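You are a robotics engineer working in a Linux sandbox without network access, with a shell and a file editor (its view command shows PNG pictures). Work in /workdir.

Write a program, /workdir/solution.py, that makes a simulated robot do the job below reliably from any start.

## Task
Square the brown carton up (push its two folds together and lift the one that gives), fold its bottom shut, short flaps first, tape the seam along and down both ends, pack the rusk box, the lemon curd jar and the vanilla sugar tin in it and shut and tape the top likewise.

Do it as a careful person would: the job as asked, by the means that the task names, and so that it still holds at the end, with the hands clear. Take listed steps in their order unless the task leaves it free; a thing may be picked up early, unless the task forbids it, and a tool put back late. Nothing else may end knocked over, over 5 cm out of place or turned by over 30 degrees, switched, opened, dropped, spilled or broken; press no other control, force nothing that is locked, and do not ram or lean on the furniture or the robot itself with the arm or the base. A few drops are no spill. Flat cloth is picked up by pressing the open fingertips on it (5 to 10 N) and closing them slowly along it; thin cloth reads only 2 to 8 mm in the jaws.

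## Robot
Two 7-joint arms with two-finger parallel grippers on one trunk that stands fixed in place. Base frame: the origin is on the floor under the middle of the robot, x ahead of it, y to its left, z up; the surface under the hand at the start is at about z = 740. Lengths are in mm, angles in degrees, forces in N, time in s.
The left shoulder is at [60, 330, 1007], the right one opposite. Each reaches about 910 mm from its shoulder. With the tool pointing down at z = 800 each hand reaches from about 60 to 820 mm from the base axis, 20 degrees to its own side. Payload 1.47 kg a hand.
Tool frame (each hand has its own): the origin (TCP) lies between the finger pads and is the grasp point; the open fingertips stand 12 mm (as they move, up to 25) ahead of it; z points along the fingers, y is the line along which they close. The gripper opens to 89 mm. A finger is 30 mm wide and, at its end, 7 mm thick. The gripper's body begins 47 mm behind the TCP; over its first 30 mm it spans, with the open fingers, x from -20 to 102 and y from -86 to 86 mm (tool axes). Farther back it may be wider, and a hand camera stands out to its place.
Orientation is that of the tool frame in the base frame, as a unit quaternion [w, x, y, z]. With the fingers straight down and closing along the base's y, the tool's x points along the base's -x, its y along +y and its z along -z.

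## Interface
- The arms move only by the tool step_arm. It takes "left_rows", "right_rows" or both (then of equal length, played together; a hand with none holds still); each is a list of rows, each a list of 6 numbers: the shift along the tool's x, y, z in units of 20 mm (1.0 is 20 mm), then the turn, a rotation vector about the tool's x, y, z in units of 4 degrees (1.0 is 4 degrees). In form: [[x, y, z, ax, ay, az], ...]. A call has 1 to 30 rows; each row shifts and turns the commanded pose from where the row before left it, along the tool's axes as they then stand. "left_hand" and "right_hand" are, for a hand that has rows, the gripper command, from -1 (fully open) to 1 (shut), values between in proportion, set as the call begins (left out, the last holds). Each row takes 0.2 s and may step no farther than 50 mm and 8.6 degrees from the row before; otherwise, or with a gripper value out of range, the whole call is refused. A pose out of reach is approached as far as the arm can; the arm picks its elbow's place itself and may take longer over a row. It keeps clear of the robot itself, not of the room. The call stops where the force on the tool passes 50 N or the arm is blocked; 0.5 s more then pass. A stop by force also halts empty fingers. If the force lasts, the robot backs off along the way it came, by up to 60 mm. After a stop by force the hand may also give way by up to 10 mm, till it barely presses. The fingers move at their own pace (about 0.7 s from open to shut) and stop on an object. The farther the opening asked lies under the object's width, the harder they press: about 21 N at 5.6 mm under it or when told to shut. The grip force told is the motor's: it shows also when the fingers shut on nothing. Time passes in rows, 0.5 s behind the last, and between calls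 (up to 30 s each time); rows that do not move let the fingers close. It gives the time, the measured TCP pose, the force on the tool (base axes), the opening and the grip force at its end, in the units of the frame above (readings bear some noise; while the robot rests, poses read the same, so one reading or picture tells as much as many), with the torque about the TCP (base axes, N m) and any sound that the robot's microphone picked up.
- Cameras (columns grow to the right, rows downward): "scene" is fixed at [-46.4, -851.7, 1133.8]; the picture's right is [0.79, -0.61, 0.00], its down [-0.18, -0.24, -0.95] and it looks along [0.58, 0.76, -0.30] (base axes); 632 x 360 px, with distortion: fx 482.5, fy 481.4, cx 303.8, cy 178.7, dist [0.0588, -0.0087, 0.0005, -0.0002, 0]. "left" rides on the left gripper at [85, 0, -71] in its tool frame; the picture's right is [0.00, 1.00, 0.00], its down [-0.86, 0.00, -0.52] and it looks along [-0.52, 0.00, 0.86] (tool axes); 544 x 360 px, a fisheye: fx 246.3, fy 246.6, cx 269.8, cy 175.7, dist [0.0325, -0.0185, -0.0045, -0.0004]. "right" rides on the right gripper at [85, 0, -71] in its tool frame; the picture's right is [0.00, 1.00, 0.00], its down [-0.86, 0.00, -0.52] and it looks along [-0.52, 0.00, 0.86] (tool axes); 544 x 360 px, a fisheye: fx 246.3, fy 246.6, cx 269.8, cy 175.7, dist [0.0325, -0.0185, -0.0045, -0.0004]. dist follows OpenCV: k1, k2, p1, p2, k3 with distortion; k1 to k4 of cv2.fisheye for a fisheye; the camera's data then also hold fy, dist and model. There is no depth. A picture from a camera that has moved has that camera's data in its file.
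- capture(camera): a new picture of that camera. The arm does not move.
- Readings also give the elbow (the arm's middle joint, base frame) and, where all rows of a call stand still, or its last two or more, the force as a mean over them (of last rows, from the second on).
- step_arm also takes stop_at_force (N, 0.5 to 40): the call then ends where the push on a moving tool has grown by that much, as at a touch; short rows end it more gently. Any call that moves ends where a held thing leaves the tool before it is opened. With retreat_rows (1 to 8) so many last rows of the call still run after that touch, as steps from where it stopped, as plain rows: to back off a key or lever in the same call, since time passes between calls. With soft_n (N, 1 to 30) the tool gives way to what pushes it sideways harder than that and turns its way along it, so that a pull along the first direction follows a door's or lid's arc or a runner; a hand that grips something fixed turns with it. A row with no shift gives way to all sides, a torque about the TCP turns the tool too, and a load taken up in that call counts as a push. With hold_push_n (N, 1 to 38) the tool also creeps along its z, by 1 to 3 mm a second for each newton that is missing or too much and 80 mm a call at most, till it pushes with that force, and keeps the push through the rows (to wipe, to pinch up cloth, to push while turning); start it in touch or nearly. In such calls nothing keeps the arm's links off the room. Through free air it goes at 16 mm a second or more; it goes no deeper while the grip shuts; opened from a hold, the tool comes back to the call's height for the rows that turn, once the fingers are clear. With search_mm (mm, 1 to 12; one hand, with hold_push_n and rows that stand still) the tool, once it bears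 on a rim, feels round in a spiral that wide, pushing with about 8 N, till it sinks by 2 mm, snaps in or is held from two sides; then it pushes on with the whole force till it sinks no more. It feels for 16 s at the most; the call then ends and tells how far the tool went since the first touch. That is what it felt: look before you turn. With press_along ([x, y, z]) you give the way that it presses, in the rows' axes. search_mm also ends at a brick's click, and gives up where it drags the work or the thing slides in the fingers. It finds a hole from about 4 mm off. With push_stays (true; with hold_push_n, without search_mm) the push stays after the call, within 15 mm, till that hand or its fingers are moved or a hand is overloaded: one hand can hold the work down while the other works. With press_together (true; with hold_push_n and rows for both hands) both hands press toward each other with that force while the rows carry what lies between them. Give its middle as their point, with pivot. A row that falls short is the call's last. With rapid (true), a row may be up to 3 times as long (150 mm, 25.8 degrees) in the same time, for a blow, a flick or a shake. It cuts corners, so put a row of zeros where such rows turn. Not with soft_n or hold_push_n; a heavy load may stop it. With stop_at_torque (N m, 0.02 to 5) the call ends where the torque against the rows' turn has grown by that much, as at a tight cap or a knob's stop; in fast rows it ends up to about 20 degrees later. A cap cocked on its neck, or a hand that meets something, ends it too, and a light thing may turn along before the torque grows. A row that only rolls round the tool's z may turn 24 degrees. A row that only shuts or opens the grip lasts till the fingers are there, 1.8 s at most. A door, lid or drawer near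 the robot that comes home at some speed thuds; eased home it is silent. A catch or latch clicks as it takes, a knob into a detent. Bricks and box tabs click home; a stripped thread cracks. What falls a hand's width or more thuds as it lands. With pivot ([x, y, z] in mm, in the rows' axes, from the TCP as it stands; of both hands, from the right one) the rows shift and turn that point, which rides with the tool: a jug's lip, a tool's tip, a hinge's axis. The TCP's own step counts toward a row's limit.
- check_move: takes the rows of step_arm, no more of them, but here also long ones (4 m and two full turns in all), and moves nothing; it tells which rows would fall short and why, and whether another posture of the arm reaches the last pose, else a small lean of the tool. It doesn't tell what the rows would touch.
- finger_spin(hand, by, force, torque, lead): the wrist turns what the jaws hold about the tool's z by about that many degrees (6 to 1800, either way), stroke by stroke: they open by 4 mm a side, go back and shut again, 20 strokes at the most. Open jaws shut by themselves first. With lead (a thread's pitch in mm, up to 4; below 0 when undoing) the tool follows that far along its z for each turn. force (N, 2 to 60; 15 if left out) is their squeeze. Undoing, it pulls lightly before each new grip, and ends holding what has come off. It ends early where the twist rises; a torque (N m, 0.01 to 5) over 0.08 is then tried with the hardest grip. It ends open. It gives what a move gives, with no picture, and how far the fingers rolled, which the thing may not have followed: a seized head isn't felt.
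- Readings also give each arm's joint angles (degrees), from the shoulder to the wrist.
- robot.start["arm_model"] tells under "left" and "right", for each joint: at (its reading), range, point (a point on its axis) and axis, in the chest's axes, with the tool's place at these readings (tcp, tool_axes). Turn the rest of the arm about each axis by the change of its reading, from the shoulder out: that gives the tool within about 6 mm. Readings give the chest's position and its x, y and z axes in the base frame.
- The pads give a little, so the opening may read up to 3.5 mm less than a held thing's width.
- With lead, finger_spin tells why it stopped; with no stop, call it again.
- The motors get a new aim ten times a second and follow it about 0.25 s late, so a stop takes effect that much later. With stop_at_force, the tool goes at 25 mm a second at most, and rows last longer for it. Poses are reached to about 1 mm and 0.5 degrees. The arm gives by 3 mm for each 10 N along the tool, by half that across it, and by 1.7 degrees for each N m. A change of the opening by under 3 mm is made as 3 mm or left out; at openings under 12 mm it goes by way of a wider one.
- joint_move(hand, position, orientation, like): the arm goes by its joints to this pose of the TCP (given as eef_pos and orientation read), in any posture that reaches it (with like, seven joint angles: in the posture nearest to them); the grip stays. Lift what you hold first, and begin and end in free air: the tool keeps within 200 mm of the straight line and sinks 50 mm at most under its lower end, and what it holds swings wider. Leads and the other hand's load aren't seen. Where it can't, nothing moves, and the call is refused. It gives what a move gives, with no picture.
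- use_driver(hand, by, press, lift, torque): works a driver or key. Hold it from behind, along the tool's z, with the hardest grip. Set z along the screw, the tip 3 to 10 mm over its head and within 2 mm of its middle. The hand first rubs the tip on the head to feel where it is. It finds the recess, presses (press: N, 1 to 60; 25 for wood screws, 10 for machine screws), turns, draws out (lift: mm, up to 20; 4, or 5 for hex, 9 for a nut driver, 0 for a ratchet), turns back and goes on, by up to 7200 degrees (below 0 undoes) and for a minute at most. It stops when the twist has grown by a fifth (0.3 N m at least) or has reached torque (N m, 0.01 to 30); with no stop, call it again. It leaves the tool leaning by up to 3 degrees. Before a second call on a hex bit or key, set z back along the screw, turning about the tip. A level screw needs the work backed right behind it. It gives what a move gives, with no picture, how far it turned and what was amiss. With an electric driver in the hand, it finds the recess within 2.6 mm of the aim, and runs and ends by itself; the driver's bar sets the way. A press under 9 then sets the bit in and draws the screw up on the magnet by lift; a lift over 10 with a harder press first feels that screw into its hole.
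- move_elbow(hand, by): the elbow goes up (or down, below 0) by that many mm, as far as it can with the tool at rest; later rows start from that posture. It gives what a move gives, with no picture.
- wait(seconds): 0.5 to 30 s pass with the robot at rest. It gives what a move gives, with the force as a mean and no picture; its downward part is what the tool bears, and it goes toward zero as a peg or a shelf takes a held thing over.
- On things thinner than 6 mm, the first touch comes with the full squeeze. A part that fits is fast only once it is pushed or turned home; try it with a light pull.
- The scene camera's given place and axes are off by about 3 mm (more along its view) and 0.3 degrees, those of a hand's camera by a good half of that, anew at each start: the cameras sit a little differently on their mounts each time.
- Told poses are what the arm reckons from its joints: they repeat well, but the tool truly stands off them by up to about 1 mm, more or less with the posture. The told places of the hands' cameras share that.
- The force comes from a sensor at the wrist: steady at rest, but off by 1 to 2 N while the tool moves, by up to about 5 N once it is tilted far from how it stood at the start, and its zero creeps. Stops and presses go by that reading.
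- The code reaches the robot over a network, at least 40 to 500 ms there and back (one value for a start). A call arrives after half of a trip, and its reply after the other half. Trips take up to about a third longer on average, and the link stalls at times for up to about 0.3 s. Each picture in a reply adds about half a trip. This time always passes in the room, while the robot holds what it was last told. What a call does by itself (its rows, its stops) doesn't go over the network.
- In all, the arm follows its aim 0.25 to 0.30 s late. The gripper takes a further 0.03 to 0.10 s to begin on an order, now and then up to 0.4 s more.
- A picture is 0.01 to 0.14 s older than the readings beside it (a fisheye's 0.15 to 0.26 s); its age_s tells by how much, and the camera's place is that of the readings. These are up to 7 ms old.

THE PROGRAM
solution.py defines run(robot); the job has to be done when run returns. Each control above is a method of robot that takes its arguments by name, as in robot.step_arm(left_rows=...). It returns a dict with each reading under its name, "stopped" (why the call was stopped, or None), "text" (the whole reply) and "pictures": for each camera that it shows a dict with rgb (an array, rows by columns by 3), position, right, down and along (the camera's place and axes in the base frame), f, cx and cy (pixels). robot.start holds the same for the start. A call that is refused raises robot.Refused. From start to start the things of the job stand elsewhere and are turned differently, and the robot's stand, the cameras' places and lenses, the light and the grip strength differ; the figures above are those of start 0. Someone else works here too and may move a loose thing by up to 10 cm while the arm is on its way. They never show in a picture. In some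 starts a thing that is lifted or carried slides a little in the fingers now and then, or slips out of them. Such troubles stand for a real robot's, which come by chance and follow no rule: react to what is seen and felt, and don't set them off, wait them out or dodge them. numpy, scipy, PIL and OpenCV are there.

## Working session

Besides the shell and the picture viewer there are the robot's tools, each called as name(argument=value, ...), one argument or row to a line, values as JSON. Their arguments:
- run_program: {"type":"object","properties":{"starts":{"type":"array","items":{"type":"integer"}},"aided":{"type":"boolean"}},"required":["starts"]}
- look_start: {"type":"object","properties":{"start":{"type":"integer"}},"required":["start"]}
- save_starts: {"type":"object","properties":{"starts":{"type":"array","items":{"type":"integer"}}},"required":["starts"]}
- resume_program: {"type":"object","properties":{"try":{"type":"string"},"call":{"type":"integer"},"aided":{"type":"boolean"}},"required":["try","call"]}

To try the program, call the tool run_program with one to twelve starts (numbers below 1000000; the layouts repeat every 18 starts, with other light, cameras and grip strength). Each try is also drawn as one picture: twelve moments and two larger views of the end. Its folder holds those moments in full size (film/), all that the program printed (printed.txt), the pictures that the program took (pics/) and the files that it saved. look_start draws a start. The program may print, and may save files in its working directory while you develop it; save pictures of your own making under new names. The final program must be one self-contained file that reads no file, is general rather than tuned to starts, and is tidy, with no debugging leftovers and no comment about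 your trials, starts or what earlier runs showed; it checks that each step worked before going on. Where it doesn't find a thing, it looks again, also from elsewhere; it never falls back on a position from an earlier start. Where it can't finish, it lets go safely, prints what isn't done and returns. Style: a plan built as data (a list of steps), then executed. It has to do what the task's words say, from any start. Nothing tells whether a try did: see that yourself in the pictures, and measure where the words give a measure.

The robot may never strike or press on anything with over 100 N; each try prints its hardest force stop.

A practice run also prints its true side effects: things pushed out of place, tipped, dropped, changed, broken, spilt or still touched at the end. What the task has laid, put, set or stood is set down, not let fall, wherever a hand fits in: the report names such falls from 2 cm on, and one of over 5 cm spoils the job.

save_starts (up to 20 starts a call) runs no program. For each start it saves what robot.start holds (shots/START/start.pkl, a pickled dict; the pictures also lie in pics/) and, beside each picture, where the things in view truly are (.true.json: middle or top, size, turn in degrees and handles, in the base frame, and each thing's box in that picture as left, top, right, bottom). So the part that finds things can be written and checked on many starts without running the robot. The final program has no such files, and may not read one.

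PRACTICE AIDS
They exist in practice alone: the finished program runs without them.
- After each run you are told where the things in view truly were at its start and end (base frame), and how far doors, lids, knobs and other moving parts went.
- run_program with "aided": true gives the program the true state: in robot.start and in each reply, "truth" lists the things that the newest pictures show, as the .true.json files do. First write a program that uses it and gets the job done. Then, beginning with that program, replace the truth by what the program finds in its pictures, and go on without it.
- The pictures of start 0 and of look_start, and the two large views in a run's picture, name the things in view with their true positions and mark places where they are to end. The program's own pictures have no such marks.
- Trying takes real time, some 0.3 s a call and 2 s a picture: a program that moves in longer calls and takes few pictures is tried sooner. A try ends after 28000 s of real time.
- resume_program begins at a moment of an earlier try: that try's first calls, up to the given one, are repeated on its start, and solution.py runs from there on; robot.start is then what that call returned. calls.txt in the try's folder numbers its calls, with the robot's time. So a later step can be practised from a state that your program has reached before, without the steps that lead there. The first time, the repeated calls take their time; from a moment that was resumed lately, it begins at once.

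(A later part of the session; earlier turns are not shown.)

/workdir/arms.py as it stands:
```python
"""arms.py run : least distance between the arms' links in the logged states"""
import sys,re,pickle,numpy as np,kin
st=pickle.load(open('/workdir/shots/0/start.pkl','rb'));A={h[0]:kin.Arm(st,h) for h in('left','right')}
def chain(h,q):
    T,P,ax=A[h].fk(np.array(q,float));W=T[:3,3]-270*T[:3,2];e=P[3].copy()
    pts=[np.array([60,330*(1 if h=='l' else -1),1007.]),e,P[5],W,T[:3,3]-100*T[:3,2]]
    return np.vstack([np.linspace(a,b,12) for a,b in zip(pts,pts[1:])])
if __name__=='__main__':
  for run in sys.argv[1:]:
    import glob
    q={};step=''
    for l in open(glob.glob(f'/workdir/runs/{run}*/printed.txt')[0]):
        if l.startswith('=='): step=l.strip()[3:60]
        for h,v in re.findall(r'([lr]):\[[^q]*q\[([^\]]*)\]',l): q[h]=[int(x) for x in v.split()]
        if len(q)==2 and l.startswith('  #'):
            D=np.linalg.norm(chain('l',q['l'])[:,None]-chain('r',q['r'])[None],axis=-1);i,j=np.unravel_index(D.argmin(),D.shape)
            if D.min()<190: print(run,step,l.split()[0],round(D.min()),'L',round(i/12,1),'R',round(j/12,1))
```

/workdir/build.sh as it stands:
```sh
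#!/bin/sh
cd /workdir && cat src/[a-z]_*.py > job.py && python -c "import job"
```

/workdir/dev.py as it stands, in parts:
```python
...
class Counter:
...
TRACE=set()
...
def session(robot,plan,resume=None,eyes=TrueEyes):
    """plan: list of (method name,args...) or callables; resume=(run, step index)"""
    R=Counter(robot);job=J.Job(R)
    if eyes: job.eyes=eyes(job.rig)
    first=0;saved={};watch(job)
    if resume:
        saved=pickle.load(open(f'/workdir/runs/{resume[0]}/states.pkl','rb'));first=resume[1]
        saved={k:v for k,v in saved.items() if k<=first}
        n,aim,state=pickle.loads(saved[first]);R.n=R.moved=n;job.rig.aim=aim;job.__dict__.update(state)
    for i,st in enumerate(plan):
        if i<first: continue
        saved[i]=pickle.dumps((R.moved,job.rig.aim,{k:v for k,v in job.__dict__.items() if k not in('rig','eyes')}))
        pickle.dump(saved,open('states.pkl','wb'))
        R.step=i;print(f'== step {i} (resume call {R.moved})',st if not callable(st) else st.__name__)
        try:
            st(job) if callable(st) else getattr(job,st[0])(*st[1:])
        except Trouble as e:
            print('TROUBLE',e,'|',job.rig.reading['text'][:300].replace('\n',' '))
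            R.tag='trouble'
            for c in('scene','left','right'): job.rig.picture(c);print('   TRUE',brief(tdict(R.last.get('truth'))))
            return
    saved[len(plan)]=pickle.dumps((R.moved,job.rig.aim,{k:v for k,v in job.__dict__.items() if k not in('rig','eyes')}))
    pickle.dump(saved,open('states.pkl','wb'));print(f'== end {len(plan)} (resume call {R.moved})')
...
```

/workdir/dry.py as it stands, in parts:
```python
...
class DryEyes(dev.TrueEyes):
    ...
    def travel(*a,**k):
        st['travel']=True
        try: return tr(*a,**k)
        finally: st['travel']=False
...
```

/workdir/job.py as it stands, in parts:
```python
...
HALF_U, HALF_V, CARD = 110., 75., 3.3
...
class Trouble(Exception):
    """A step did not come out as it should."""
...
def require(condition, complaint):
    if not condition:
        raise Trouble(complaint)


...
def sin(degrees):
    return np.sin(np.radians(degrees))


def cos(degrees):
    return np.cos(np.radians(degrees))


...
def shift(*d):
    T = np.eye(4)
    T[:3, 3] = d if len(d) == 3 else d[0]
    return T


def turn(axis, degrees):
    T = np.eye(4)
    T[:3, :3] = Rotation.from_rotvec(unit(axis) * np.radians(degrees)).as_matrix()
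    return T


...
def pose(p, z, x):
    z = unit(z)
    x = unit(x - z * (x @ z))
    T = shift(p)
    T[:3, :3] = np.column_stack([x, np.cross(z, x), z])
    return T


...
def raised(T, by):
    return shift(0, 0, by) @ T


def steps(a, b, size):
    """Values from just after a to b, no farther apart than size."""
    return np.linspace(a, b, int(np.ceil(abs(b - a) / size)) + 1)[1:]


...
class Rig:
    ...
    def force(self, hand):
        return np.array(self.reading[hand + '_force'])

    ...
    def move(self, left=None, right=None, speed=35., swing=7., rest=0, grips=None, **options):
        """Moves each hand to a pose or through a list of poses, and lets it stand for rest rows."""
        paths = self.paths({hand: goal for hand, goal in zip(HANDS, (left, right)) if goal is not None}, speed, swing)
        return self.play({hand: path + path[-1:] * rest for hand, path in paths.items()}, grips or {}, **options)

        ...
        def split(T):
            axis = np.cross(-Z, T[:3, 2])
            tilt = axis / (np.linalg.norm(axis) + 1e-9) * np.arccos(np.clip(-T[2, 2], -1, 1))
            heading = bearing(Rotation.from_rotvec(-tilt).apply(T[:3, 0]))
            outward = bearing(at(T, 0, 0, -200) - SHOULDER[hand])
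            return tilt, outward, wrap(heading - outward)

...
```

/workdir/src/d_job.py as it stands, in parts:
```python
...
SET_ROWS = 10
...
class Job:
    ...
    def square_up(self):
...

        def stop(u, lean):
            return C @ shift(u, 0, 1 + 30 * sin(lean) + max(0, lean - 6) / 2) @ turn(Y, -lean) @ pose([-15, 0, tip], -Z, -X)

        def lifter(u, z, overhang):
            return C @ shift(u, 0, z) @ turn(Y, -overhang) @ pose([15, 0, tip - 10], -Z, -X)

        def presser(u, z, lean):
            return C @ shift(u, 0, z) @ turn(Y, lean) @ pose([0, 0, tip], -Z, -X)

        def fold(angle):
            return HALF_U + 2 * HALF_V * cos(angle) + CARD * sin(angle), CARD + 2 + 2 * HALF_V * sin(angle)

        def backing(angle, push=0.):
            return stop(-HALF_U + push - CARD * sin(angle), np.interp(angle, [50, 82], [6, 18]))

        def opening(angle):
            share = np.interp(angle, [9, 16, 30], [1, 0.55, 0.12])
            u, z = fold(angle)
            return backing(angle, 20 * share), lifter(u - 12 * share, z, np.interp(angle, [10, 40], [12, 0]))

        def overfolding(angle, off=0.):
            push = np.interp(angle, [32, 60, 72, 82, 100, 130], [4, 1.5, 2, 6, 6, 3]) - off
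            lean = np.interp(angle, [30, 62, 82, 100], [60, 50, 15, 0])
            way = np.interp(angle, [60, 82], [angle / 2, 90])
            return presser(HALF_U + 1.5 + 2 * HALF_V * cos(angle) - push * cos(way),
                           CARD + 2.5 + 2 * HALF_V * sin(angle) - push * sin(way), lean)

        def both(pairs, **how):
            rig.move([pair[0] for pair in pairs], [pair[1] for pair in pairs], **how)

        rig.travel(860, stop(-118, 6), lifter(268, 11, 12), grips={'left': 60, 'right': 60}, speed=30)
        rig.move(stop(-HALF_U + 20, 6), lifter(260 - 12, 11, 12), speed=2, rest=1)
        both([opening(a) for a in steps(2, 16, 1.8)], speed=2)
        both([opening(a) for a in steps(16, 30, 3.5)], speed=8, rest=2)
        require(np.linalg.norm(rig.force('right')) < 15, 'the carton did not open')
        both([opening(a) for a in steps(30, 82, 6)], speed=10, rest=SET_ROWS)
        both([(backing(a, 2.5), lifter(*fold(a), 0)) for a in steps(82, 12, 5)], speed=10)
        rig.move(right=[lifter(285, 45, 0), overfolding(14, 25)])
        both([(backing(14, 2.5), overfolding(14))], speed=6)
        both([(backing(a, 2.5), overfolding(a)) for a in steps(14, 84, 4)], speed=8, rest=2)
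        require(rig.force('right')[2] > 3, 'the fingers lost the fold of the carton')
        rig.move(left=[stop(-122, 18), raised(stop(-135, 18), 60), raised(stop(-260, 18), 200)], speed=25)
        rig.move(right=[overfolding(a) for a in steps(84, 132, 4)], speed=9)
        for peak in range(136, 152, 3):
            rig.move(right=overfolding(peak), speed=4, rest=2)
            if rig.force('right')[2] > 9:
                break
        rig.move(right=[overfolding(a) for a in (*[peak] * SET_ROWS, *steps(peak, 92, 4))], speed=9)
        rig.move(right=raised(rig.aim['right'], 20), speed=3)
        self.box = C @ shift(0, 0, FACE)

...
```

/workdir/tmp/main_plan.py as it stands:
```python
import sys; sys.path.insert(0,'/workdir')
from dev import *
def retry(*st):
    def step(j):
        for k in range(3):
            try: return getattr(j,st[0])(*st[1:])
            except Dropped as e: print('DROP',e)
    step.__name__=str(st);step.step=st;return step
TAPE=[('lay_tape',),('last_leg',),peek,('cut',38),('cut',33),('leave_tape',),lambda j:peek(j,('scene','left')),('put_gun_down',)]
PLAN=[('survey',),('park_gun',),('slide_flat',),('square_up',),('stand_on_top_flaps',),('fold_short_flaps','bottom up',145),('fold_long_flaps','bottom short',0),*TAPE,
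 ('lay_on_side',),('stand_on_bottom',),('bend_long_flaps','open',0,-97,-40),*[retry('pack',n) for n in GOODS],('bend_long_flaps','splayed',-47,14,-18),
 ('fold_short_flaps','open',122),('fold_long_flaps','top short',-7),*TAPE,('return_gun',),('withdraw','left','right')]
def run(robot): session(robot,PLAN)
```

```bash
cd /workdir; grep -A22 "step 3 " runs/035_start0/printed.txt | cut -c1-170; ls runs | sed -n 33,40p; grep -A18 "step 3 " runs/03[6-9]_start0/printed.txt | cut -c1-200 | head -30
```

```text
== step 3 (resume call 20) ('square_up',)
  #21 t56 step18 l:[446 -68 764] F[0. 0.1 1.2] w59 q[ 42 30 3 113 5 32 131] r:[ 454 -483 764] F[0.3 0.5 0.3] w59 q[ 40 22 -53 142 16 22 -117] 
  #22 t60 step16 l:[450 -80 763] F[-5.7 28.7 12.2] w62 q[ 43 33 3 108 4 36 132] r:[ 452 -478 767] F[ 1.4 -26.3 1.1] w59 q[ 43 22 -56 143 15 22 -114] 
  #23 t65 step24 l:[449 -79 763] F[-0.4 11.4 4.8] w60 q[ 43 32 3 110 4 34 132] r:[ 454 -472 802] F[ 0.5 -14.1 2.5] w59 q[ 51 16 -66 142 9 29 -112] 
  #24 t67 step10 l:[449 -76 763] F[-0.7 2.5 1. ] w59 q[ 43 32 3 110 4 34 132] r:[ 454 -466 821] F[ 0.5 -3.7 0.2] w59 q[ 54 9 -70 141 5 34 -110] stopped in row 6 (left han
  #25 t69 step6 l:[448 -75 764] F[-0.1 4.5 1.8] w59 q[ 43 32 3 111 5 33 132] r:[ 454 -458 833] F[ 0.2 -4.6 0.4] w59 q[ 56 5 -73 140 2 37 -108] 
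  #26 t76 step30 l:[446 -77 764] F[-0.5 1. 0.2] w59 q[ 42 31 3 112 6 32 131] r:[ 453 -421 875] F[-0.1 -1.1 0.6] w59 q[ 54 -12 -66 138 -15 48 -92] 
  #27 t80 step16 l:[447 -77 764] F[-0.5 3. 0.4] w59 q[ 43 31 3 111 6 33 132] r:[ 453 -475 787] F[-0.3 -4.1 1.2] w59 q[ 40 19 -59 138 29 35 -132] 
  #28 t82 step10 r:[ 454 -498 796] F[-1.4 1.5 -0.4] w59 q[ -16 47 -34 99 54 103 -165] 
  #29 t84 step5 l:[447 -75 764] F[-0.7 4.4 1.5] w59 q[ 43 31 3 111 5 33 132] r:[ 454 -476 793] F[-1.9 -4.4 0.9] w60 q[ -14 44 -34 103 55 100 -165] 
  #30 t91 step30 l:[446 -72 768] F[-0.3 3.3 -1.8] w59 q[ 35 29 10 118 14 24 122] r:[ 452 -371 908] F[-0.3 -2.4 3.2] w60 q[ 15 -1 -37 131 32 67 -129] 
  #31 t93 step8 l:[446 -72 771] F[-0.3 2.8 -1.7] w59 q[ 31 28 14 120 19 21 116] r:[ 452 -335 916] F[-3.1 -2.6 10.8] w60 q[ 19 -11 -25 137 11 55 -103] 
  #32 t96 step11 l:[444 47 970] F[-0.4 0.1 -0.5] w59 q[ 21 -5 9 126 21 52 110] 
  #33 t102 step24 r:[ 449 -213 877] F[0.1 1.1 2.9] w59 q[ 26 -5 -9 138 -1 46 -74] 
  #34 t103 step5 r:[ 450 -206 874] F[-1. -3.5 10.3] w60 q[ 26 -4 -8 138 0 46 -73] 
  #35 t108 step22 r:[ 452 -310 917] F[-1.2 0.7 10.3] w60 q[ 19 -12 -19 138 4 54 -93] 
  #36 t110 step7 r:[ 450 -310 932] F[-0.2 0. 0.2] w59 q[ 22 -14 -22 137 2 56 -91] 
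== step 4 (resume call 36) ('stand_on_top_flaps',)
  #37 t114 step15 r:[ 434 -212 1068] F[0.1 0.2 0.1] w59 q[ 14 -17 3 118 1 79 16] 
   TRUE tube [448.0, -207.0, 742.0] -88.0 0 bBf=0 btf=0 bw=97 lBf=0 ltf=0 lw=83 rBf=0 rtf=-0 rw=83
   off prior [ 4.  -1.1  0. ] 1.0
  #39 t122 step30 l:[440 -34 927] F[-1. -0.3 -2.8] w45 q[ 159 -37 -118 154 -4 -58 -94] r:[ 451 -374 932] F[-1.5 1.9 -0.5] w45 q[ 24 -3 -63 145 71 76 -32] 
  #40 t123 step3 l:[439 -37 857] F[-0.5 -0.2 -2.7] w45 q[ 165 -59 -126 149 -11 -68 -115] r:[ 451 -379 857] F[-1.7 2.2 -0.4] w45 q[ 15 25 -57 142 85 96 -46] 
034_start0
035_start0
036_start0
037_start0
038_start0
039_start0
040_start0
041_start0
```

```bash
cd /workdir
python - <<'E'
s=open('src/d_job.py').read()
s=s.replace("shift(u, 0, 1 + 30 * sin(lean) + max(0, lean - 6) / 2)","shift(u, 0, 30 * sin(lean) - 0.7 + 0.6 * (lean - 4))")
s=s.replace("np.interp(angle, [50, 82], [6, 18]))","np.interp(angle, [45, 80], [4, 18]))")
s=s.replace("""            share = np.interp(angle, [9, 16, 30], [1, 0.55, 0.12])
            u, z = fold(angle)
            return backing(angle, 20 * share), lifter(u - 12 * share, z, np.interp(angle, [10, 40], [12, 0]))
""","""            share = np.interp(angle, [9, 16, 32], [1, 0.55, 0.1])
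            u, z = fold(angle)
            return backing(angle, 25 * share), lifter(u - 16 * share, z, np.interp(angle, [10, 40], [12, 0]))
""")
s=s.replace("""        def overfolding(angle, off=0.):
            push = np.interp(angle, [32, 60, 72, 82, 100, 130], [4, 1.5, 2, 6, 6, 3]) - off
            lean = np.interp(angle, [30, 62, 82, 100], [60, 50, 15, 0])
            way = np.interp(angle, [60, 82], [angle / 2, 90])
            return presser(HALF_U + 1.5 + 2 * HALF_V * cos(angle) - push * cos(way),
                           CARD + 2.5 + 2 * HALF_V * sin(angle) - push * sin(way), lean)
""","""        def overfolding(angle):
            push = np.interp(angle, [32, 60, 70, 80, 100, 130], [4, 1.5, 2, 6, 6, 3])
            way = np.interp(angle, [60, 80], [angle / 2, 90])
            return presser(angle, np.interp(angle, [30, 62, 82, 100], [60, 50, 15, 0]), push * cos(way), push * sin(way))
""")
s=s.replace("""        def presser(u, z, lean):
            return C @ shift(u, 0, z) @ turn(Y, lean) @ pose([0, 0, tip], -Z, -X)
""","""        def presser(angle, lean, inward=0., down=0.):
            u, z = HALF_U + 1.5 + 2 * HALF_V * cos(angle), CARD + 2.5 + 2 * HALF_V * sin(angle)
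            return C @ shift(u - inward, 0, z - down) @ turn(Y, lean) @ pose([0, 0, tip], -Z, -X)
""")
a=s.index("        rig.travel(860, stop(-118, 6)");b=s.index("        for peak in range(136")
s=s[:a]+"""        rig.travel(860, raised(stop(-118, 4), 3), lifter(268, 11, 12), grips={'left': 60, 'right': 60}, speed=30)
        rig.move(left=stop(-116, 4), speed=2)
        both([opening(2)], speed=2.5, rest=1)
        both([opening(a) for a in steps(2, 16, 1.8)], speed=2.5)
        both([opening(a) for a in steps(16, 34, 3.6)], speed=10, rest=2)
        if np.linalg.norm(rig.force('right')) > 9:
            both([opening(a) for a in steps(34, 2, 4)] + [(stop(-118, 4), lifter(268, 11, 12))], speed=8)
            raise Trouble('the carton did not open')
        both([opening(a) for a in steps(34, 80, 6)], speed=10, rest=SET_ROWS)
        both([(backing(a, 2.5), lifter(*fold(a), 0)) for a in steps(80, 14, 5)], speed=10)
        rig.move(right=[lifter(285, 50, 0), lifter(280, 130, 0), presser(45, 20)], speed=20)
        rig.move(right=[presser(a, np.interp(a, [20, 45], [35, 20])) for a in steps(45, 16, 5)], speed=12)
        both([(backing(16, 2.5), overfolding(16))], speed=6, swing=5)
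        both([(backing(a, 2.5), overfolding(a)) for a in steps(16, 81, 4)], speed=8, rest=2)
        require(rig.force('right')[2] > 3, 'the fingers lost the fold of the carton')
        rig.move(left=[stop(-122, 18), raised(stop(-135, 18), 60), raised(stop(-260, 18), 200)], speed=25)
        rig.move(right=[overfolding(a) for a in steps(81, 132, 4)], speed=9)
"""+s[b:]
open('src/d_job.py','w').write(s)
s=open('tmp/main_plan.py').read()
s=s.replace("def run(robot): session(robot,PLAN)","def run(robot): TRACE.add(3);session(robot,PLAN)")
open('solution.py','w').write(s)
E
./build.sh; python dry.py 16 | grep -v "j7\|table\|rusk"
```

```text
16 [ 425. -292.] 630s | 
2 slide_flat | right reach | slide_flat:459 1 [(-3, 16)]
7 lay_tape | arms | lay_tape:675 1 [(128, 16)]
7 lay_tape | arms | lay_tape:677 1 [(115, 16)]
7 lay_tape | arms | lay_tape:681 1 [(119, 16)]
7 lay_tape | arms | lay_tape:682 1 [(120, 16)]
7 lay_tape | arms | lay_tape:683 1 [(143, 16)]
7 lay_tape | arms | lay_tape:684 1 [(128, 16)]
32 return_gun | right reach | drag_gun:407 1 [(-1, 16)]
```

run_program(
  starts=[3,16,6],
  aided=true,
)

```text
start 3: the program ran to its end; ended at 153 s after 76 calls; force stops 0; side effects: carton back is still touched; picture: runs/052_start3/film.png
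truly, at the start (base frame, mm): brown carton middle [421.0, -54.0, 742.0], turned -94.0 degrees; rusk box middle [457.0, 310.0, 770.0], turned -50.0 degrees; brown carton inside top [376.0, -51.0, 818.0], turned -94.0 degrees; lemon curd jar middle [379.0, 264.0, 772.0], turned -53.0 degrees; vanilla sugar tin middle [319.0, 193.0, 770.0], turned -53.0 degrees; brown carton back wall middle [411.0, -204.0, 751.0], turned to 178.0 degrees (shut 90.0, open 0.0); brown carton back top flap middle [499.0, -209.0, 751.0], turned to 0.0 degrees (shut 90.0, open 0.0); brown carton front top flap middle [509.0, -60.0, 742.0], turned to 0.0 degrees (shut 90.0, open 0.0); brown carton left wall middle [423.0, -19.0, 748.0], turned to 2.0 degrees (shut 90.0, open 0.0); brown carton left top flap middle [508.0, -25.0, 748.0], turned to 0.0 degrees (shut 90.0, open 0.0); brown carton back bottom flap middle [322.0, -198.0, 751.0], turned to 0.0 degrees (shut 90.0, open 0.0); gift board middle [385.0, 256.0, 745.0], turned -53.0 degrees; brown carton front bottom flap middle [332.0, -48.0, 742.0], turned to 0.0 degrees (shut 90.0, open 0.0); brown carton left bottom flap middle [338.0, -13.0, 748.0], turned to 0.0 degrees (shut 90.0, open 0.0); red tape gun middle [416.0, -454.0, 769.0], turned 15.0 degrees; carton leaflet middle [736.0, 146.0, 873.0], turned -97.0 degrees
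truly, at the end (base frame, mm): brown carton middle [447.0, -98.0, 742.0], turned -90.0 degrees; rusk box middle [457.0, 310.0, 770.0], turned -50.0 degrees; brown carton inside top [402.0, -98.0, 818.0], turned -90.0 degrees; vanilla sugar tin middle [319.0, 193.0, 770.0], turned -53.0 degrees; brown carton back wall middle [448.0, -230.0, 816.0], turned to 151.9 degrees (shut 90.0, open 0.0); brown carton right wall middle [448.0, -275.0, 777.0], turned to 28.1 degrees (shut 90.0, open 0.0); brown carton back top flap middle [537.0, -230.0, 816.0], turned to 0.1 degrees (shut 90.0, open 0.0); brown carton back bottom flap middle [359.0, -231.0, 816.0], turned to 0.1 degrees (shut 90.0, open 0.0); brown carton left wall middle [447.0, -53.0, 781.0], turned to 28.1 degrees (shut 90.0, open 0.0); brown carton right bottom flap middle [363.0, -275.0, 777.0], turned to -0.0 degrees (shut 90.0, open 0.0); brown carton left top flap middle [531.0, -53.0, 781.0], turned to 0.0 degrees (shut 90.0, open 0.0); brown carton left bottom flap middle [362.0, -54.0, 781.0], turned to 0.0 degrees (shut 90.0, open 0.0); brown carton front top flap middle [536.0, -97.0, 742.0], turned to 0.0 degrees (shut 90.0, open 0.0); brown carton front bottom flap middle [358.0, -99.0, 742.0], turned to 0.2 degrees (shut 90.0, open 0.0); gift board middle [385.0, 256.0, 745.0], turned -53.0 degrees; carton leaflet middle [736.0, 146.0, 873.0], turned -97.0 degrees
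truly, parts that move: brown carton back wall turns from 90 (shut) to 0 (open) degrees: 178 at the start, 95 to 178 on the way, 151.9 at the end; brown carton back top flap turns from 90 (shut) to 0 (open) degrees: 0 at the start, 0 to 0.1 on the way, 0.1 at the end; brown carton front top flap turns from 90 (shut) to 0 (open) degrees: 0 at the start, 0 to 0 on the way, 0 at the end; brown carton left wall turns from 90 (shut) to 0 (open) degrees: 2 at the start, 2 to 85 on the way, 28.1 at the end; brown carton left top flap turns from 90 (shut) to 0 (open) degrees: 0 at the start, 0 to 0 on the way, 0 at the end; brown carton back bottom flap turns from 90 (shut) to 0 (open) degrees: 0 at the start, 0 to 0.1 on the way, 0.1 at the end; brown carton front bottom flap turns from 90 (shut) to 0 (open) degrees: 0 at the start, 0 to 0.3 on the way, 0.2 at the end; brown carton left bottom flap turns from 90 (shut) to 0 (open) degrees: 0 at the start, 0 to 0 on the way, 0 at the end
 q[ 32 7 -2 132 0 41 -61] 
      > [448.0, -107.0, 742.0] -90.0 0 bBf=0 btf=0 bw=152 fBf=0 ftf=0 lBf=0 ltf=0 lw=28 rBf=-0
  #60 t127 step30 r:[ 449 -186 902] F[-0.3 0. 0.5] w60 q[ 27 -6 -6 134 -1 51 -69] 
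  #61 t130 step10 r:[ 448 -238 911] F[ 0.1 -0.1 0. ] w60 q[ 23 -10 -13 138 5 51 -82] 
      > [448.0, -107.0, 742.0] -90.0 0 bBf=0 btf=0 bw=152 fBf=0 ftf=0 lBf=0 ltf=0 lw=28 rBf=-0
  #63 t132 step7 r:[ 448 -238 931] F[ 0.2 -0.5 0.1] w60 q[ 23 -12 -12 136 5 54 -82] 
      > [448.0, -107.0, 742.0] -90.0 0 bBf=0 btf=0 bw=152 fBf=0 ftf=0 lBf=0 ltf=0 lw=28 rBf=-0
== step 4 (resume call 63) ('stand_on_top_flaps',)
  #65 t136 step14 r:[ 434 -144 1056] F[ 0.1 -0.3 0.3] w60 q[ 18 -12 8 115 2 77 25] 
   TRUE tube [448.0, -107.0, 742.0] -90.0 0 bBf=0 btf=0 bw=152 fBf=0 ftf=0 lBf=0 ltf=0 lw=28 rBf=-0
   off prior [-22.  -1.   0.] -0.0
  #67 t141 step16 l:[448 67 856] F[-0.6 0.2 0. ] w46 q[ 16 7 1 151 124 58 -37] r:[ 448 -280 855] F[ 0.2 -0.5 -1. ] w45 q[ 20 10 -44 148 84 76 -24] 
  #68 t144 step4 l:[448 52 856] F[-0.2 0.2 -0.2] w46 q[ 17 8 2 150 126 57 -38] r:[ 448 -268 857] F[ 0.1 -0.8 -0.8] w45 q[ 21 9 -43 149 85 74 -24] 
  #69 t147 step10 l:[448 30 856] F[-0.5 0.7 -0.2] w46 q[ 19 9 4 148 130 55 -38] r:[ 448 -247 857] F[ 0. -0.5 -0.7] w45 q[ 23 7 -41 150 88 72 -24] 
  #70 t148 step3 l:[448 27 856] F[-0.5 0.1 -0.4] w46 q[ 20 9 4 148 131 55 -38] r:[ 448 -243 856] F[ 0.1 -0.7 -0.9] w45 q[ 23 7 -41 151 88 72 -24] 
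  #71 t149 step3 l:[449 24 856] F[-0.7 0.7 0.1] w46 q[ 20 9 4 148 131 54 -38] r:[ 448 -240 857] F[ 0.2 -0.8 -0.9] w45 q[ 24 7 -40 151 89 71 -24] 
  #72 t151 step3 l:[449 21 856] F[-0.4 0.2 0.3] w46 q[ 20 10 5 147 132 54 -39] r:[ 448 -237 857] F[ 0.1 -0.6 -0.9] w45 q[ 24 7 -40 151 89 71 -24] 
  #73 t152 step3 l:[449 18 856] F[-0.4 0.5 -0.3] w46 q[ 20 10 5 147 132 54 -39] r:[ 448 -234 857] F[ 0.1 -1. -0.4] w45 q[ 24 6 -40 151 90 70 -24] 
TROUBLE the carton is not between the hands | clock: 152.1 left_eef_pos: [448.6, 18.4, 856.0] left_orientation: [0.582, 0.706, 0.401, -0.044] left_force: [-0.4, 0.5, -0.3] left_mean force: [-0.32, 0.38, -0.19] left_ft_torque: [-0.06, -0.04, 0.05] left_width: 45.5 left_finger_force: 0.0 left_joint angles: [20.3, 9.6, 4.9, 147.2, 132.2, 53.9, -38
   TRUE [447.0, -98.0, 742.0] -90.0 0 bBf=0 btf=0 bw=152 fBf=0 ftf=0 lBf=0 ltf=0 lw=28 rBf=-0
   TRUE [447.0, -98.0, 742.0] -90.0 0 bBf=0 btf=0 bw=152 fBf=0 ftf=0 lBf=0 ltf=0 lw=28 rBf=-0
   TRUE [447.0, -98.0, 742.0] -90.0 0 bBf=0 btf=0 bw=152 fBf=0 ftf=0 lBf=0 ltf=0 lw=28 rBf=-0 rw=28

start 16: the program ran to its end; ended at 160 s after 75 calls; force stops 0; side effects: none; picture: runs/052_start16/film.png
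truly, at the start (base frame, mm): brown carton middle [458.0, -285.0, 742.0], turned -92.0 degrees; rusk box middle [511.0, -62.0, 770.0], turned -149.0 degrees; brown carton inside top [413.0, -284.0, 818.0], turned -92.0 degrees; lemon curd jar middle [478.0, 22.0, 772.0], turned -152.0 degrees; vanilla sugar tin middle [418.0, 93.0, 770.0], turned -152.0 degrees; brown carton back wall middle [452.0, -435.0, 751.0], turned to 178.0 degrees (shut 90.0, open 0.0); brown carton back bottom flap middle [364.0, -432.0, 751.0], turned to 0.0 degrees (shut 90.0, open 0.0); brown carton right wall middle [451.0, -470.0, 744.0], turned to 2.0 degrees (shut 90.0, open 0.0); brown carton right bottom flap middle [366.0, -467.0, 744.0], turned to -0.0 degrees (shut 90.0, open 0.0); brown carton back top flap middle [541.0, -438.0, 751.0], turned to 0.0 degrees (shut 90.0, open 0.0); brown carton right top flap middle [536.0, -473.0, 744.0], turned to -0.0 degrees (shut 90.0, open 0.0); brown carton front bottom flap middle [369.0, -282.0, 742.0], turned to 0.0 degrees (shut 90.0, open 0.0); gift board middle [469.0, 18.0, 745.0], turned -152.0 degrees; red tape gun middle [464.0, -637.0, 769.0], turned 12.0 degrees; brown carton left wall middle [459.0, -250.0, 748.0], turned to 2.0 degrees (shut 90.0, open 0.0); brown carton left bottom flap middle [374.0, -247.0, 748.0], turned to 0.0 degrees (shut 90.0, open 0.0)
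truly, at the end (base frame, mm): brown carton middle [452.0, -289.0, 742.0], turned -90.0 degrees; rusk box middle [511.0, -62.0, 770.0], turned -149.0 degrees; brown carton inside top [407.0, -288.0, 818.0], turned -90.0 degrees; brown carton back wall middle [450.0, -421.0, 817.0], turned to 151.7 degrees (shut 90.0, open 0.0); brown carton back bottom flap middle [362.0, -420.0, 817.0], turned to 0.0 degrees (shut 90.0, open 0.0); brown carton back top flap middle [539.0, -421.0, 817.0], turned to 0.0 degrees (shut 90.0, open 0.0); brown carton left wall middle [452.0, -244.0, 781.0], turned to 28.3 degrees (shut 90.0, open 0.0); brown carton right top flap middle [535.0, -466.0, 778.0], turned to 0.0 degrees (shut 90.0, open 0.0); brown carton left top flap middle [537.0, -244.0, 781.0], turned to 0.1 degrees (shut 90.0, open 0.0); brown carton left bottom flap middle [367.0, -243.0, 781.0], turned to 0.1 degrees (shut 90.0, open 0.0); brown carton front top flap middle [540.0, -289.0, 742.0], turned to 0.0 degrees (shut 90.0, open 0.0); brown carton front bottom flap middle [363.0, -288.0, 742.0], turned to 0.2 degrees (shut 90.0, open 0.0); gift board middle [469.0, 18.0, 745.0], turned -152.0 degrees; red tape gun middle [700.0, -656.0, 769.0], turned 5.0 degrees; carton leaflet middle [827.0, -52.0, 873.0], turned -82.0 degrees
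truly, parts that move: brown carton back wall turns from 90 (shut) to 0 (open) degrees: 178 at the start, 95.5 to 178 on the way, 151.7 at the end; brown carton back bottom flap turns from 90 (shut) to 0 (open) degrees: 0 at the start, 0 to 0 on the way, 0 at the end; brown carton right wall turns from 90 (shut) to 0 (open) degrees: 2 at the start, 2 to 84.1 on the way, 28.3 at the end; brown carton right bottom flap turns from 90 (shut) to 0 (open) degrees: -0 at the start, -0 to -0 on the way, 0 at the end; brown carton back top flap turns from 90 (shut) to 0 (open) degrees: 0 at the start, 0 to 0 on the way, 0 at the end; brown carton right top flap turns from 90 (shut) to 0 (open) degrees: -0 at the start, -0 to -0 on the way, 0 at the end; brown carton front bottom flap turns from 90 (shut) to 0 (open) degrees: 0 at the start, 0 to 0.3 on the way, 0.2 at the end; brown carton left wall turns from 90 (shut) to 0 (open) degrees: 2 at the start, 2 to 84.5 on the way, 28.3 at the end
, 742.0] -91.0 0 bBf=0 btf=0 bw=152 fBf=0 ftf=0 lBf=0 ltf=0 lw=28 rBf=0 rtf=0 rw=28
  #59 t133 step30 r:[ 451 -380 901] F[-0.1 -0.1 0. ] w60 q[ -41 -11 33 138 8 51 -103] 
  #60 t136 step10 r:[ 450 -432 911] F[ 0. 0. -0.3] w60 q[ -44 -8 25 134 12 56 -114] 
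      > [453.0, -298.0, 742.0] -91.0 0 bBf=0 btf=0 bw=152 fBf=0 ftf=0 lBf=0 lw=28 rBf=0 rtf=0 rw=28
  #62 t139 step7 r:[ 450 -433 930] F[-0.2 -0.1 -0.4] w60 q[ -44 -10 25 132 12 59 -114] 
      > [453.0, -298.0, 742.0] -91.0 0 bBf=0 btf=0 bw=152 fBf=0 ftf=0 lBf=0 lw=28 rBf=0 rtf=0 rw=28
== step 4 (resume call 62) ('stand_on_top_flaps',)
  #64 t143 step14 r:[ 437 -338 1056] F[ 0. -0.1 -0.2] w60 q[-53 -28 41 122 18 81 -18] 
   TRUE tube [453.0, -298.0, 742.0] -91.0 0 bBf=0 btf=0 bw=152 fBf=0 lBf=0 ltf=0 lw=28 rBf=0 rtf=0 rw=28
   off prior [-25.    0.6   0. ] 0.0
  #66 t148 step16 l:[ 456 -124 856] F[-0.4 0.2 0.7] w45 q[ 28 23 16 127 149 42 -46] r:[ 450 -472 856] F[-2.7 2.3 -2.2] w45 q[-66 24 18 125 54 79 -17] 
  #67 t150 step4 l:[ 456 -138 856] F[-0.2 0.1 0.2] w45 q[ 29 24 16 125 150 40 -46] r:[ 451 -458 856] F[-1.9 2.1 -2. ] w45 q[-65 22 18 128 55 77 -18] 
  #68 t152 step10 l:[ 456 -161 856] F[-0.5 -0.1 0.3] w45 q[ 31 26 16 121 153 38 -48] r:[ 450 -436 856] F[-2. 2.2 -2. ] w45 q[-64 20 19 131 58 76 -19] 
  #69 t154 step3 l:[ 456 -164 855] F[-0.4 0.2 0.4] w45 q[ 31 27 16 121 153 38 -48] r:[ 450 -433 856] F[-1.9 1.6 -1.9] w45 q[-64 20 20 132 58 75 -19] 
  #70 t155 step3 l:[ 456 -166 856] F[-0.3 0.2 0.3] w45 q[ 32 27 16 120 153 38 -48] r:[ 451 -430 857] F[-1.9 1.9 -1.8] w45 q[-63 19 20 132 58 75 -19] 
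  #71 t157 step3 l:[ 456 -170 856] F[0. 0.1 0.2] w45 q[ 32 27 16 120 154 37 -48] r:[ 451 -426 857] F[-2.1 2. -2.1] w45 q[-63 19 20 132 59 75 -19] 
  #72 t158 step3 l:[ 456 -173 856] F[-0.4 0.2 0.2] w45 q[ 32 28 16 119 154 37 -48] r:[ 450 -424 857] F[-2. 2. -1.9] w45 q[-63 19 20 133 59 75 -19] 
TROUBLE the carton is not between the hands | clock: 158.4 left_eef_pos: [456.4, -173.1, 855.9] left_orientation: [0.582, 0.709, 0.397, -0.049] left_force: [-0.4, 0.2, 0.2] left_mean force: [-0.33, 0.12, 0.38] left_ft_torque: [0.02, -0.02, 0.08] left_width: 45.4 left_finger_force: 0.1 left_joint angles: [32.0, 27.7, 16.2, 118.9, 153.8, 36.9, -4
   TRUE [452.0, -289.0, 742.0] -90.0 0 bBf=0 btf=0 bw=152 fBf=0 ftf=0 lBf=0 ltf=0 lw=28 rtf=0
   TRUE [452.0, -289.0, 742.0] -90.0 0 bBf=0 btf=0 bw=152 fBf=0 ftf=0 lBf=0 ltf=0 lw=28 rtf=0
   TRUE [452.0, -289.0, 742.0] -90.0 0 bBf=0 btf=0 bw=152 fBf=0 ftf=0 lBf=0 ltf=0 lw=28 rtf=0

start 6: the program ran to its end; ended at 146 s after 78 calls; force stops 0; side effects: carton back is still touched; picture: runs/052_start6/film.png
truly, at the start (base frame, mm): brown carton middle [435.0, -2.0, 742.0], turned -81.0 degrees; rusk box middle [429.0, 245.0, 770.0], turned 96.0 degrees; brown carton inside top [391.0, -9.0, 818.0], turned -81.0 degrees; lemon curd jar middle [519.0, 239.0, 772.0], turned 93.0 degrees; vanilla sugar tin middle [608.0, 263.0, 770.0], turned 93.0 degrees; gift board middle [519.0, 249.0, 745.0], turned 93.0 degrees; brown carton left bottom flap middle [346.0, 20.0, 748.0], turned to 0.0 degrees (shut 90.0, open 0.0); brown carton front bottom flap middle [347.0, -15.0, 742.0], turned to 0.0 degrees (shut 90.0, open 0.0); brown carton left wall middle [430.0, 33.0, 748.0], turned to 2.0 degrees (shut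 90.0, open 0.0); brown carton back bottom flap middle [370.0, -163.0, 751.0], turned to 0.0 degrees (shut 90.0, open 0.0); brown carton back wall middle [458.0, -150.0, 751.0], turned to 178.0 degrees (shut 90.0, open 0.0); brown carton left top flap middle [514.0, 46.0, 748.0], turned to 0.0 degrees (shut 90.0, open 0.0); brown carton front top flap middle [523.0, 12.0, 742.0], turned to 0.0 degrees (shut 90.0, open 0.0); brown carton back top flap middle [546.0, -137.0, 751.0], turned to 0.0 degrees (shut 90.0, open 0.0)
truly, at the end (base frame, mm): brown carton middle [453.0, -97.0, 742.0], turned -90.0 degrees; rusk box middle [429.0, 245.0, 770.0], turned 96.0 degrees; lemon curd jar middle [519.0, 239.0, 772.0], turned 93.0 degrees; vanilla sugar tin middle [608.0, 263.0, 770.0], turned 93.0 degrees; brown carton back wall middle [452.0, -229.0, 817.0], turned to 151.5 degrees (shut 90.0, open 0.0); brown carton right wall middle [452.0, -274.0, 778.0], turned to 28.5 degrees (shut 90.0, open 0.0); brown carton back bottom flap middle [364.0, -229.0, 817.0], turned to 0.1 degrees (shut 90.0, open 0.0); brown carton back top flap middle [541.0, -230.0, 817.0], turned to 0.1 degrees (shut 90.0, open 0.0); brown carton left wall middle [454.0, -52.0, 781.0], turned to 28.5 degrees (shut 90.0, open 0.0); brown carton right bottom flap middle [367.0, -274.0, 778.0], turned to 0.0 degrees (shut 90.0, open 0.0); brown carton left top flap middle [538.0, -53.0, 781.0], turned to 0.0 degrees (shut 90.0, open 0.0); brown carton left bottom flap middle [369.0, -52.0, 781.0], turned to 0.0 degrees (shut 90.0, open 0.0); brown carton front top flap middle [542.0, -98.0, 742.0], turned to 0.4 degrees (shut 90.0, open 0.0); brown carton front bottom flap middle [364.0, -97.0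, 742.0], turned to 0.8 degrees (shut 90.0, open 0.0); gift board middle [519.0, 249.0, 745.0], turned 93.0 degrees; red tape gun middle [699.0, -443.0, 769.0], turned 5.0 degrees
truly, parts that move: brown carton left bottom flap turns from 90 (shut) to 0 (open) degrees: 0 at the start, 0 to 0 on the way, 0 at the end; brown carton front bottom flap turns from 90 (shut) to 0 (open) degrees: 0 at the start, 0 to 0.9 on the way, 0.8 at the end; brown carton left wall turns from 90 (shut) to 0 (open) degrees: 2 at the start, 2 to 84.9 on the way, 28.5 at the end; brown carton back bottom flap turns from 90 (shut) to 0 (open) degrees: 0 at the start, 0 to 0.1 on the way, 0.1 at the end; brown carton back wall turns from 90 (shut) to 0 (open) degrees: 178 at the start, 95.1 to 178 on the way, 151.5 at the end; brown carton left top flap turns from 90 (shut) to 0 (open) degrees: 0 at the start, 0 to 0 on the way, 0 at the end; brown carton front top flap turns from 90 (shut) to 0 (open) degrees: 0 at the start, 0 to 0.4 on the way, 0.4 at the end; brown carton back top flap turns from 90 (shut) to 0 (open) degrees: 0 at the start, 0 to 0.1 on the way, 0.1 at the end
:[ 451 -108 837] F[0. 0.5 0.1] w60 q[ 19 8 11 132 -2 41 -58] 
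      > [454.0, -107.0, 742.0] -91.0 0 bBf=0 btf=0 bw=152 fBf=1 ftf=0 lBf=0 ltf=0 lw=28 rBf=0
  #62 t124 step30 r:[ 450 -184 902] F[0. 0.1 0.2] w60 q[ 14 -5 6 134 1 51 -69] 
  #63 t126 step10 r:[ 449 -236 911] F[-0.3 0.1 -0.4] w60 q[ 11 -10 0 138 8 51 -84] 
      > [454.0, -107.0, 742.0] -91.0 0 bBf=0 btf=0 bw=152 fBf=1 ftf=0 lBf=0 ltf=0 lw=28 rBf=0
  #65 t129 step7 r:[ 449 -236 931] F[-0.2 0. -0.3] w60 q[ 11 -12 0 136 8 54 -83] 
      > [454.0, -107.0, 742.0] -91.0 0 bBf=0 btf=0 bw=152 fBf=1 ftf=0 lBf=0 ltf=0 lw=28 rBf=0
== step 4 (resume call 65) ('stand_on_top_flaps',)
  #67 t132 step14 r:[ 436 -142 1055] F[-0.3 0. -0.5] w60 q[ 6 -12 19 115 4 77 24] 
   TRUE tube [454.0, -107.0, 742.0] -91.0 0 bBf=0 btf=0 bw=152 fBf=1 ftf=0 lBf=0 ltf=0 lw=28 rBf=0
   off prior [-20.    2.7   0. ] 0.0
  #69 t137 step16 l:[457 66 856] F[-0.1 0.5 0. ] w45 q[ -1 9 17 149 121 56 -38] r:[ 451 -280 856] F[ 0. 0.6 -0.6] w45 q[ 3 8 -27 148 83 73 -24] 
  #70 t138 step4 l:[457 53 857] F[0.3 1. 0.6] w45 q[ 0 10 18 148 123 55 -38] r:[ 451 -266 856] F[ 0.1 0.7 -0.7] w45 q[ 4 7 -25 149 85 72 -24] 
  #71 t141 step10 l:[457 31 856] F[0.4 1.1 0.6] w45 q[ 3 11 20 146 127 53 -39] r:[ 452 -245 857] F[-0.2 0.1 -0.4] w45 q[ 6 6 -23 151 88 69 -23] 
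  #72 t142 step3 l:[457 27 857] F[0.1 0.8 0.8] w45 q[ 3 11 20 146 128 53 -39] r:[ 452 -242 857] F[ 0.3 0. -0.6] w45 q[ 6 6 -23 151 89 69 -24] 
  #73 t143 step3 l:[457 25 856] F[0.3 0.8 0.7] w45 q[ 3 11 20 146 128 52 -39] r:[ 452 -238 857] F[ 0. -0.1 -0.6] w45 q[ 6 5 -23 151 89 68 -24] 
  #74 t145 step3 l:[457 22 857] F[0.2 0.7 0.5] w45 q[ 4 11 20 145 129 52 -39] r:[ 452 -236 857] F[ 0.3 0.2 -0.3] w45 q[ 7 5 -22 151 90 68 -24] 
  #75 t146 step3 l:[457 18 856] F[0.2 0.8 0.7] w45 q[ 4 12 20 145 129 52 -40] r:[ 452 -233 857] F[ 0.2 0.2 -0.3] w45 q[ 7 5 -22 151 90 68 -24] 
TROUBLE the carton is not between the hands | clock: 145.8 left_eef_pos: [457.2, 18.1, 856.4] left_orientation: [0.582, 0.71, 0.394, -0.048] left_force: [0.2, 0.8, 0.7] left_mean force: [0.02, 0.65, 0.62] left_ft_torque: [0.03, 0.05, -0.07] left_width: 45.2 left_finger_force: 0.1 left_joint angles: [3.9, 11.6, 20.4, 144.9, 129.2, 51.8, -39.6] l
   TRUE [453.0, -97.0, 742.0] -90.0 0 bBf=0 btf=0 bw=152 fBf=1 ftf=0 lBf=0 ltf=0 lw=28 rBf=0
   TRUE [453.0, -97.0, 742.0] -90.0 0 bBf=0 btf=0 bw=152 fBf=1 ftf=0 lBf=0 ltf=0 lw=28 rBf=0
   TRUE [453.0, -97.0, 742.0] -90.0 0 bBf=0 btf=0 bw=152 fBf=1 ftf=0 lBf=0 ltf=0 lw=28 rBf=0 rw=28
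```

```bash
cd /workdir; sed -n '/step 3 /,/step 4 /p' runs/052_start3/printed.txt | cut -c1-165 | sed 's/q\[[^]]*\]//g; s/ [a-z]*[Bt]f=[-0-9]*//g' | head -36
```

```text
== step 3 (resume call 17) ('square_up',)
  #19 t53 step17 l:[449 6 766] F[-0.6 0.2 -0.1] w60  r:[ 450 -409 765] F[-0.2 0.1 0.3] w60  
      > [449.0, -129.0, 742.0] -90.0 0 bw=178 lw=2
  #21 t54 step3 l:[450 3 762] F[-1.4 0.7 1.9] w60  
      > [449.0, -129.0, 742.0] -90.0 0 bw=178 lw=2
  #23 t58 step14 l:[453 -5 761] F[-5.9 36.8 14.8] w63  r:[ 448 -402 765] F[ -0.3 -34.1 4.2] w60  
      > [449.0, -131.0, 742.0] -90.0 0 bw=178 lw=2
  #25 t63 step16 l:[452 -5 762] F[-3.2 18.4 9. ] w61  r:[ 449 -397 802] F[ -0.2 -20. 3.6] w60  
      > [450.0, -131.0, 742.0] -90.0 0 bw=164 lw=16
  #27 t65 step7 l:[451 -2 762] F[0.4 3.2 2.8] w60  r:[ 450 -380 842] F[-0.4 -6. 1.9] w60  
      > [450.0, -129.0, 742.0] -90.0 0 bw=146 lw=34
  #29 t71 step26 l:[450 3 771] F[-0.7 1.9 -1.9] w59  r:[ 449 -282 904] F[ 0.1 -1.7 0.2] w60  
      > [448.0, -129.0, 750.0] -90.0 4 bw=95 lw=85
  #31 t73 step28 l:[449 1 769] F[-0.5 1.2 -1.3] w59  r:[ 449 -304 898] F[-0.4 -1.2 0.3] w60  stopped in row 4 (
  #32 t79 step25 l:[450 -3 762] F[-0.7 1.9 2.6] w60  r:[ 449 -401 793] F[-0.1 0.1 0.6] w60  
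      > [449.0, -131.0, 742.0] -90.0 0 bw=147 lw=33
  #34 t82 step11 r:[ 450 -354 872] F[ 0. -0.5 -0.3] w60  
      > [449.0, -131.0, 742.0] -90.0 0 bw=147 lw=33
  #36 t86 step12 r:[ 448 -397 804] F[ 0.1 -0.7 -0.2] w60  
      > [449.0, -130.0, 745.0] -90.0 2 bw=163 lw=17
  #38 t88 step5 l:[448 -3 762] F[-0.8 1.7 3.1] w60  r:[ 448 -401 797] F[ 0.3 -4.7 -0.4] w60  
      > [448.0, -129.0, 745.0] -90.0 2 bw=164 lw=16
  #40 t96 step30 l:[449 3 770] F[-1.3 3. -1.6] w59  r:[ 449 -295 907] F[ 0.6 -4.1 5.1] w61  
  #41 t98 step6 l:[449 3 772] F[-1.3 3.2 -1.4] w59  r:[ 450 -272 913] F[-2.1 -4.4 11.2] w62  
      > [449.0, -126.0, 753.0] -90.0 6 bw=97 lw=83
  #43 t99 step12 l:[448 26 829] F[-1.2 0.5 -0.4] w60  stopped in row 4 (right hand): the held thing left the tool; the commanded pose is no
  #44 t102 step9 l:[448 152 973] F[-0.7 0.6 -0.2] w60  
      > [448.0, -108.0, 742.0] -90.0 0 bw=148 lw=32
  #46 t108 step26 r:[ 448 -140 876] F[ 0. -0.1 0.2] w60  
      > [448.0, -108.0, 742.0] -90.0 0 bw=148 lw=32
  #48 t110 step5 r:[ 448 -133 869] F[ 0. -0.4 0.5] w60  
      > [448.0, -108.0, 742.0] -90.0 0 bw=148 lw=32
  #50 t112 step4 r:[ 448 -127 863] F[-0.1 -0.3 0.4] w60  
      > [448.0, -108.0, 742.0] -90.0 0 bw=148 lw=32
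  #52 t114 step4 r:[ 448 -122 857] F[-0.2 -0.2 0.5] w60  
      > [448.0, -108.0, 742.0] -90.0 0 bw=148 lw=32
```

```bash
cd /workdir
python - <<'E'
s=open('src/d_job.py').read()
s=s.replace("""        def stop(u, lean):
            return C @ shift(u, 0, 30 * sin(lean) - 0.7 + 0.6 * (lean - 4)) @ turn(Y, -lean) @ pose([-15, 0, tip], -Z, -X)
""","""        def stop(u, lean, z=None):
            z = 30 * sin(lean) - 0.7 + 0.2 * (lean - 4) if z is None else z
            return C @ shift(u, 0, z) @ turn(Y, -lean) @ pose([-15, 0, tip], -Z, -X)

        def prop(angle, push=2.5):
            return stop(-HALF_U + 40 * cos(angle) - CARD * sin(angle) + push, max(10, angle - 63),
                        CARD + 40 * sin(angle) + CARD * cos(angle))
""")
s=s.replace("np.interp(angle, [45, 80], [4, 18]))","np.interp(angle, [55, 76], [4, 14]))")
s=s.replace("[32, 60, 70, 80, 100, 130], [4, 1.5, 2, 6, 6, 3])","[32, 60, 70, 80, 90, 100, 130], [4, 2, 2.5, 5.5, 8, 7, 3])")
a=s.index("        both([opening(a) for a in steps(34, 80, 6)]");b=s.index("        for peak in range(136")
s=s[:a]+"""        both([opening(a) for a in steps(34, 76, 6)], speed=10, rest=SET_ROWS)
        both([(backing(a, 2.5), lifter(*fold(a), 0)) for a in steps(76, 14, 5)], speed=10)
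        both([(stop(-120, 4, 5), lifter(285, 50, 0)), (stop(-120, 10, 50), lifter(280, 130, 0)),
              (raised(prop(45, -8), 15), presser(45, 20))], speed=20)
        rig.move(right=[presser(a, np.interp(a, [22, 45], [35, 20])) for a in steps(45, 22, 5)], speed=12)
        both([(prop(22), overfolding(22))], speed=6, swing=5)
        both([(prop(a), overfolding(a)) for a in steps(22, 92, 4)], speed=8, rest=2)
        require(rig.force('right')[2] > 5, 'the fingers lost the fold of the carton')
        rig.move(left=[prop(92, -8), raised(prop(92, -25), 50), raised(prop(92, -140), 170)], speed=25)
        rig.move(right=[overfolding(a) for a in steps(92, 132, 4)], speed=9)
"""+s[b:]
s=s.replace("""            if rig.force('right')[2] > 9:
                break
""","""            if rig.force('right')[2] > 9:
                break
        require(rig.force('right')[2] > 3, 'the fingers lost the fold of the carton')
""")
open('src/d_job.py','w').write(s)
s=open('dev.py').read()
s=s.replace("""    R=Counter(robot);job=J.Job(R)
""","""    out=sys.stdout;sys.stdout=open('log.txt','w',buffering=1)
    try: _session(robot,plan,resume,eyes)
    finally:
        sys.stdout=out;L=open('log.txt').read().split('\\n')
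        print([l for l in L if l.startswith('==')][-1][:90],*[l[:130] for l in L if l.startswith(('TROUBLE','DROP'))],sep='\\n')
def _session(robot,plan,resume,eyes):
    R=Counter(robot);job=J.Job(R)
""")
open('dev.py','w').write(s)
E
cat > lg.sh <<'E'
#!/bin/bash
# lg.sh run_start from to [q] : log of steps
f=$(ls -d /workdir/runs/$1*|head -1)/log.txt
if [ -n "$4" ]; then sed -n "/== step $2 /,/== step $3 /p" $f | cut -c1-220; else sed -n "/== step $2 /,/== step $3 /p" $f | sed 's/q\[[^]]*\]//g; s/ [a-z]*[Bt]f=-\?0//g; s/stopped in row/S/; s/\.0,/,/g' | cut -c1-170; fi
E
chmod +x lg.sh; sed -i 's/arms.py/arms.py/; s/printed.txt/log.txt/' arms.py; ./build.sh; python dry.py 16 2 9| grep -v "j7\|table\|arms"
```

```text
16 [ 425. -292.] 628s | 2 [ 425. -262.] 628s | 9 [ 425. -211.] 632s | 
2 slide_flat | right reach | slide_flat:459 1 [(-3, 16)]
32 return_gun | right reach | drag_gun:407 1 [(-1, 16)]
```

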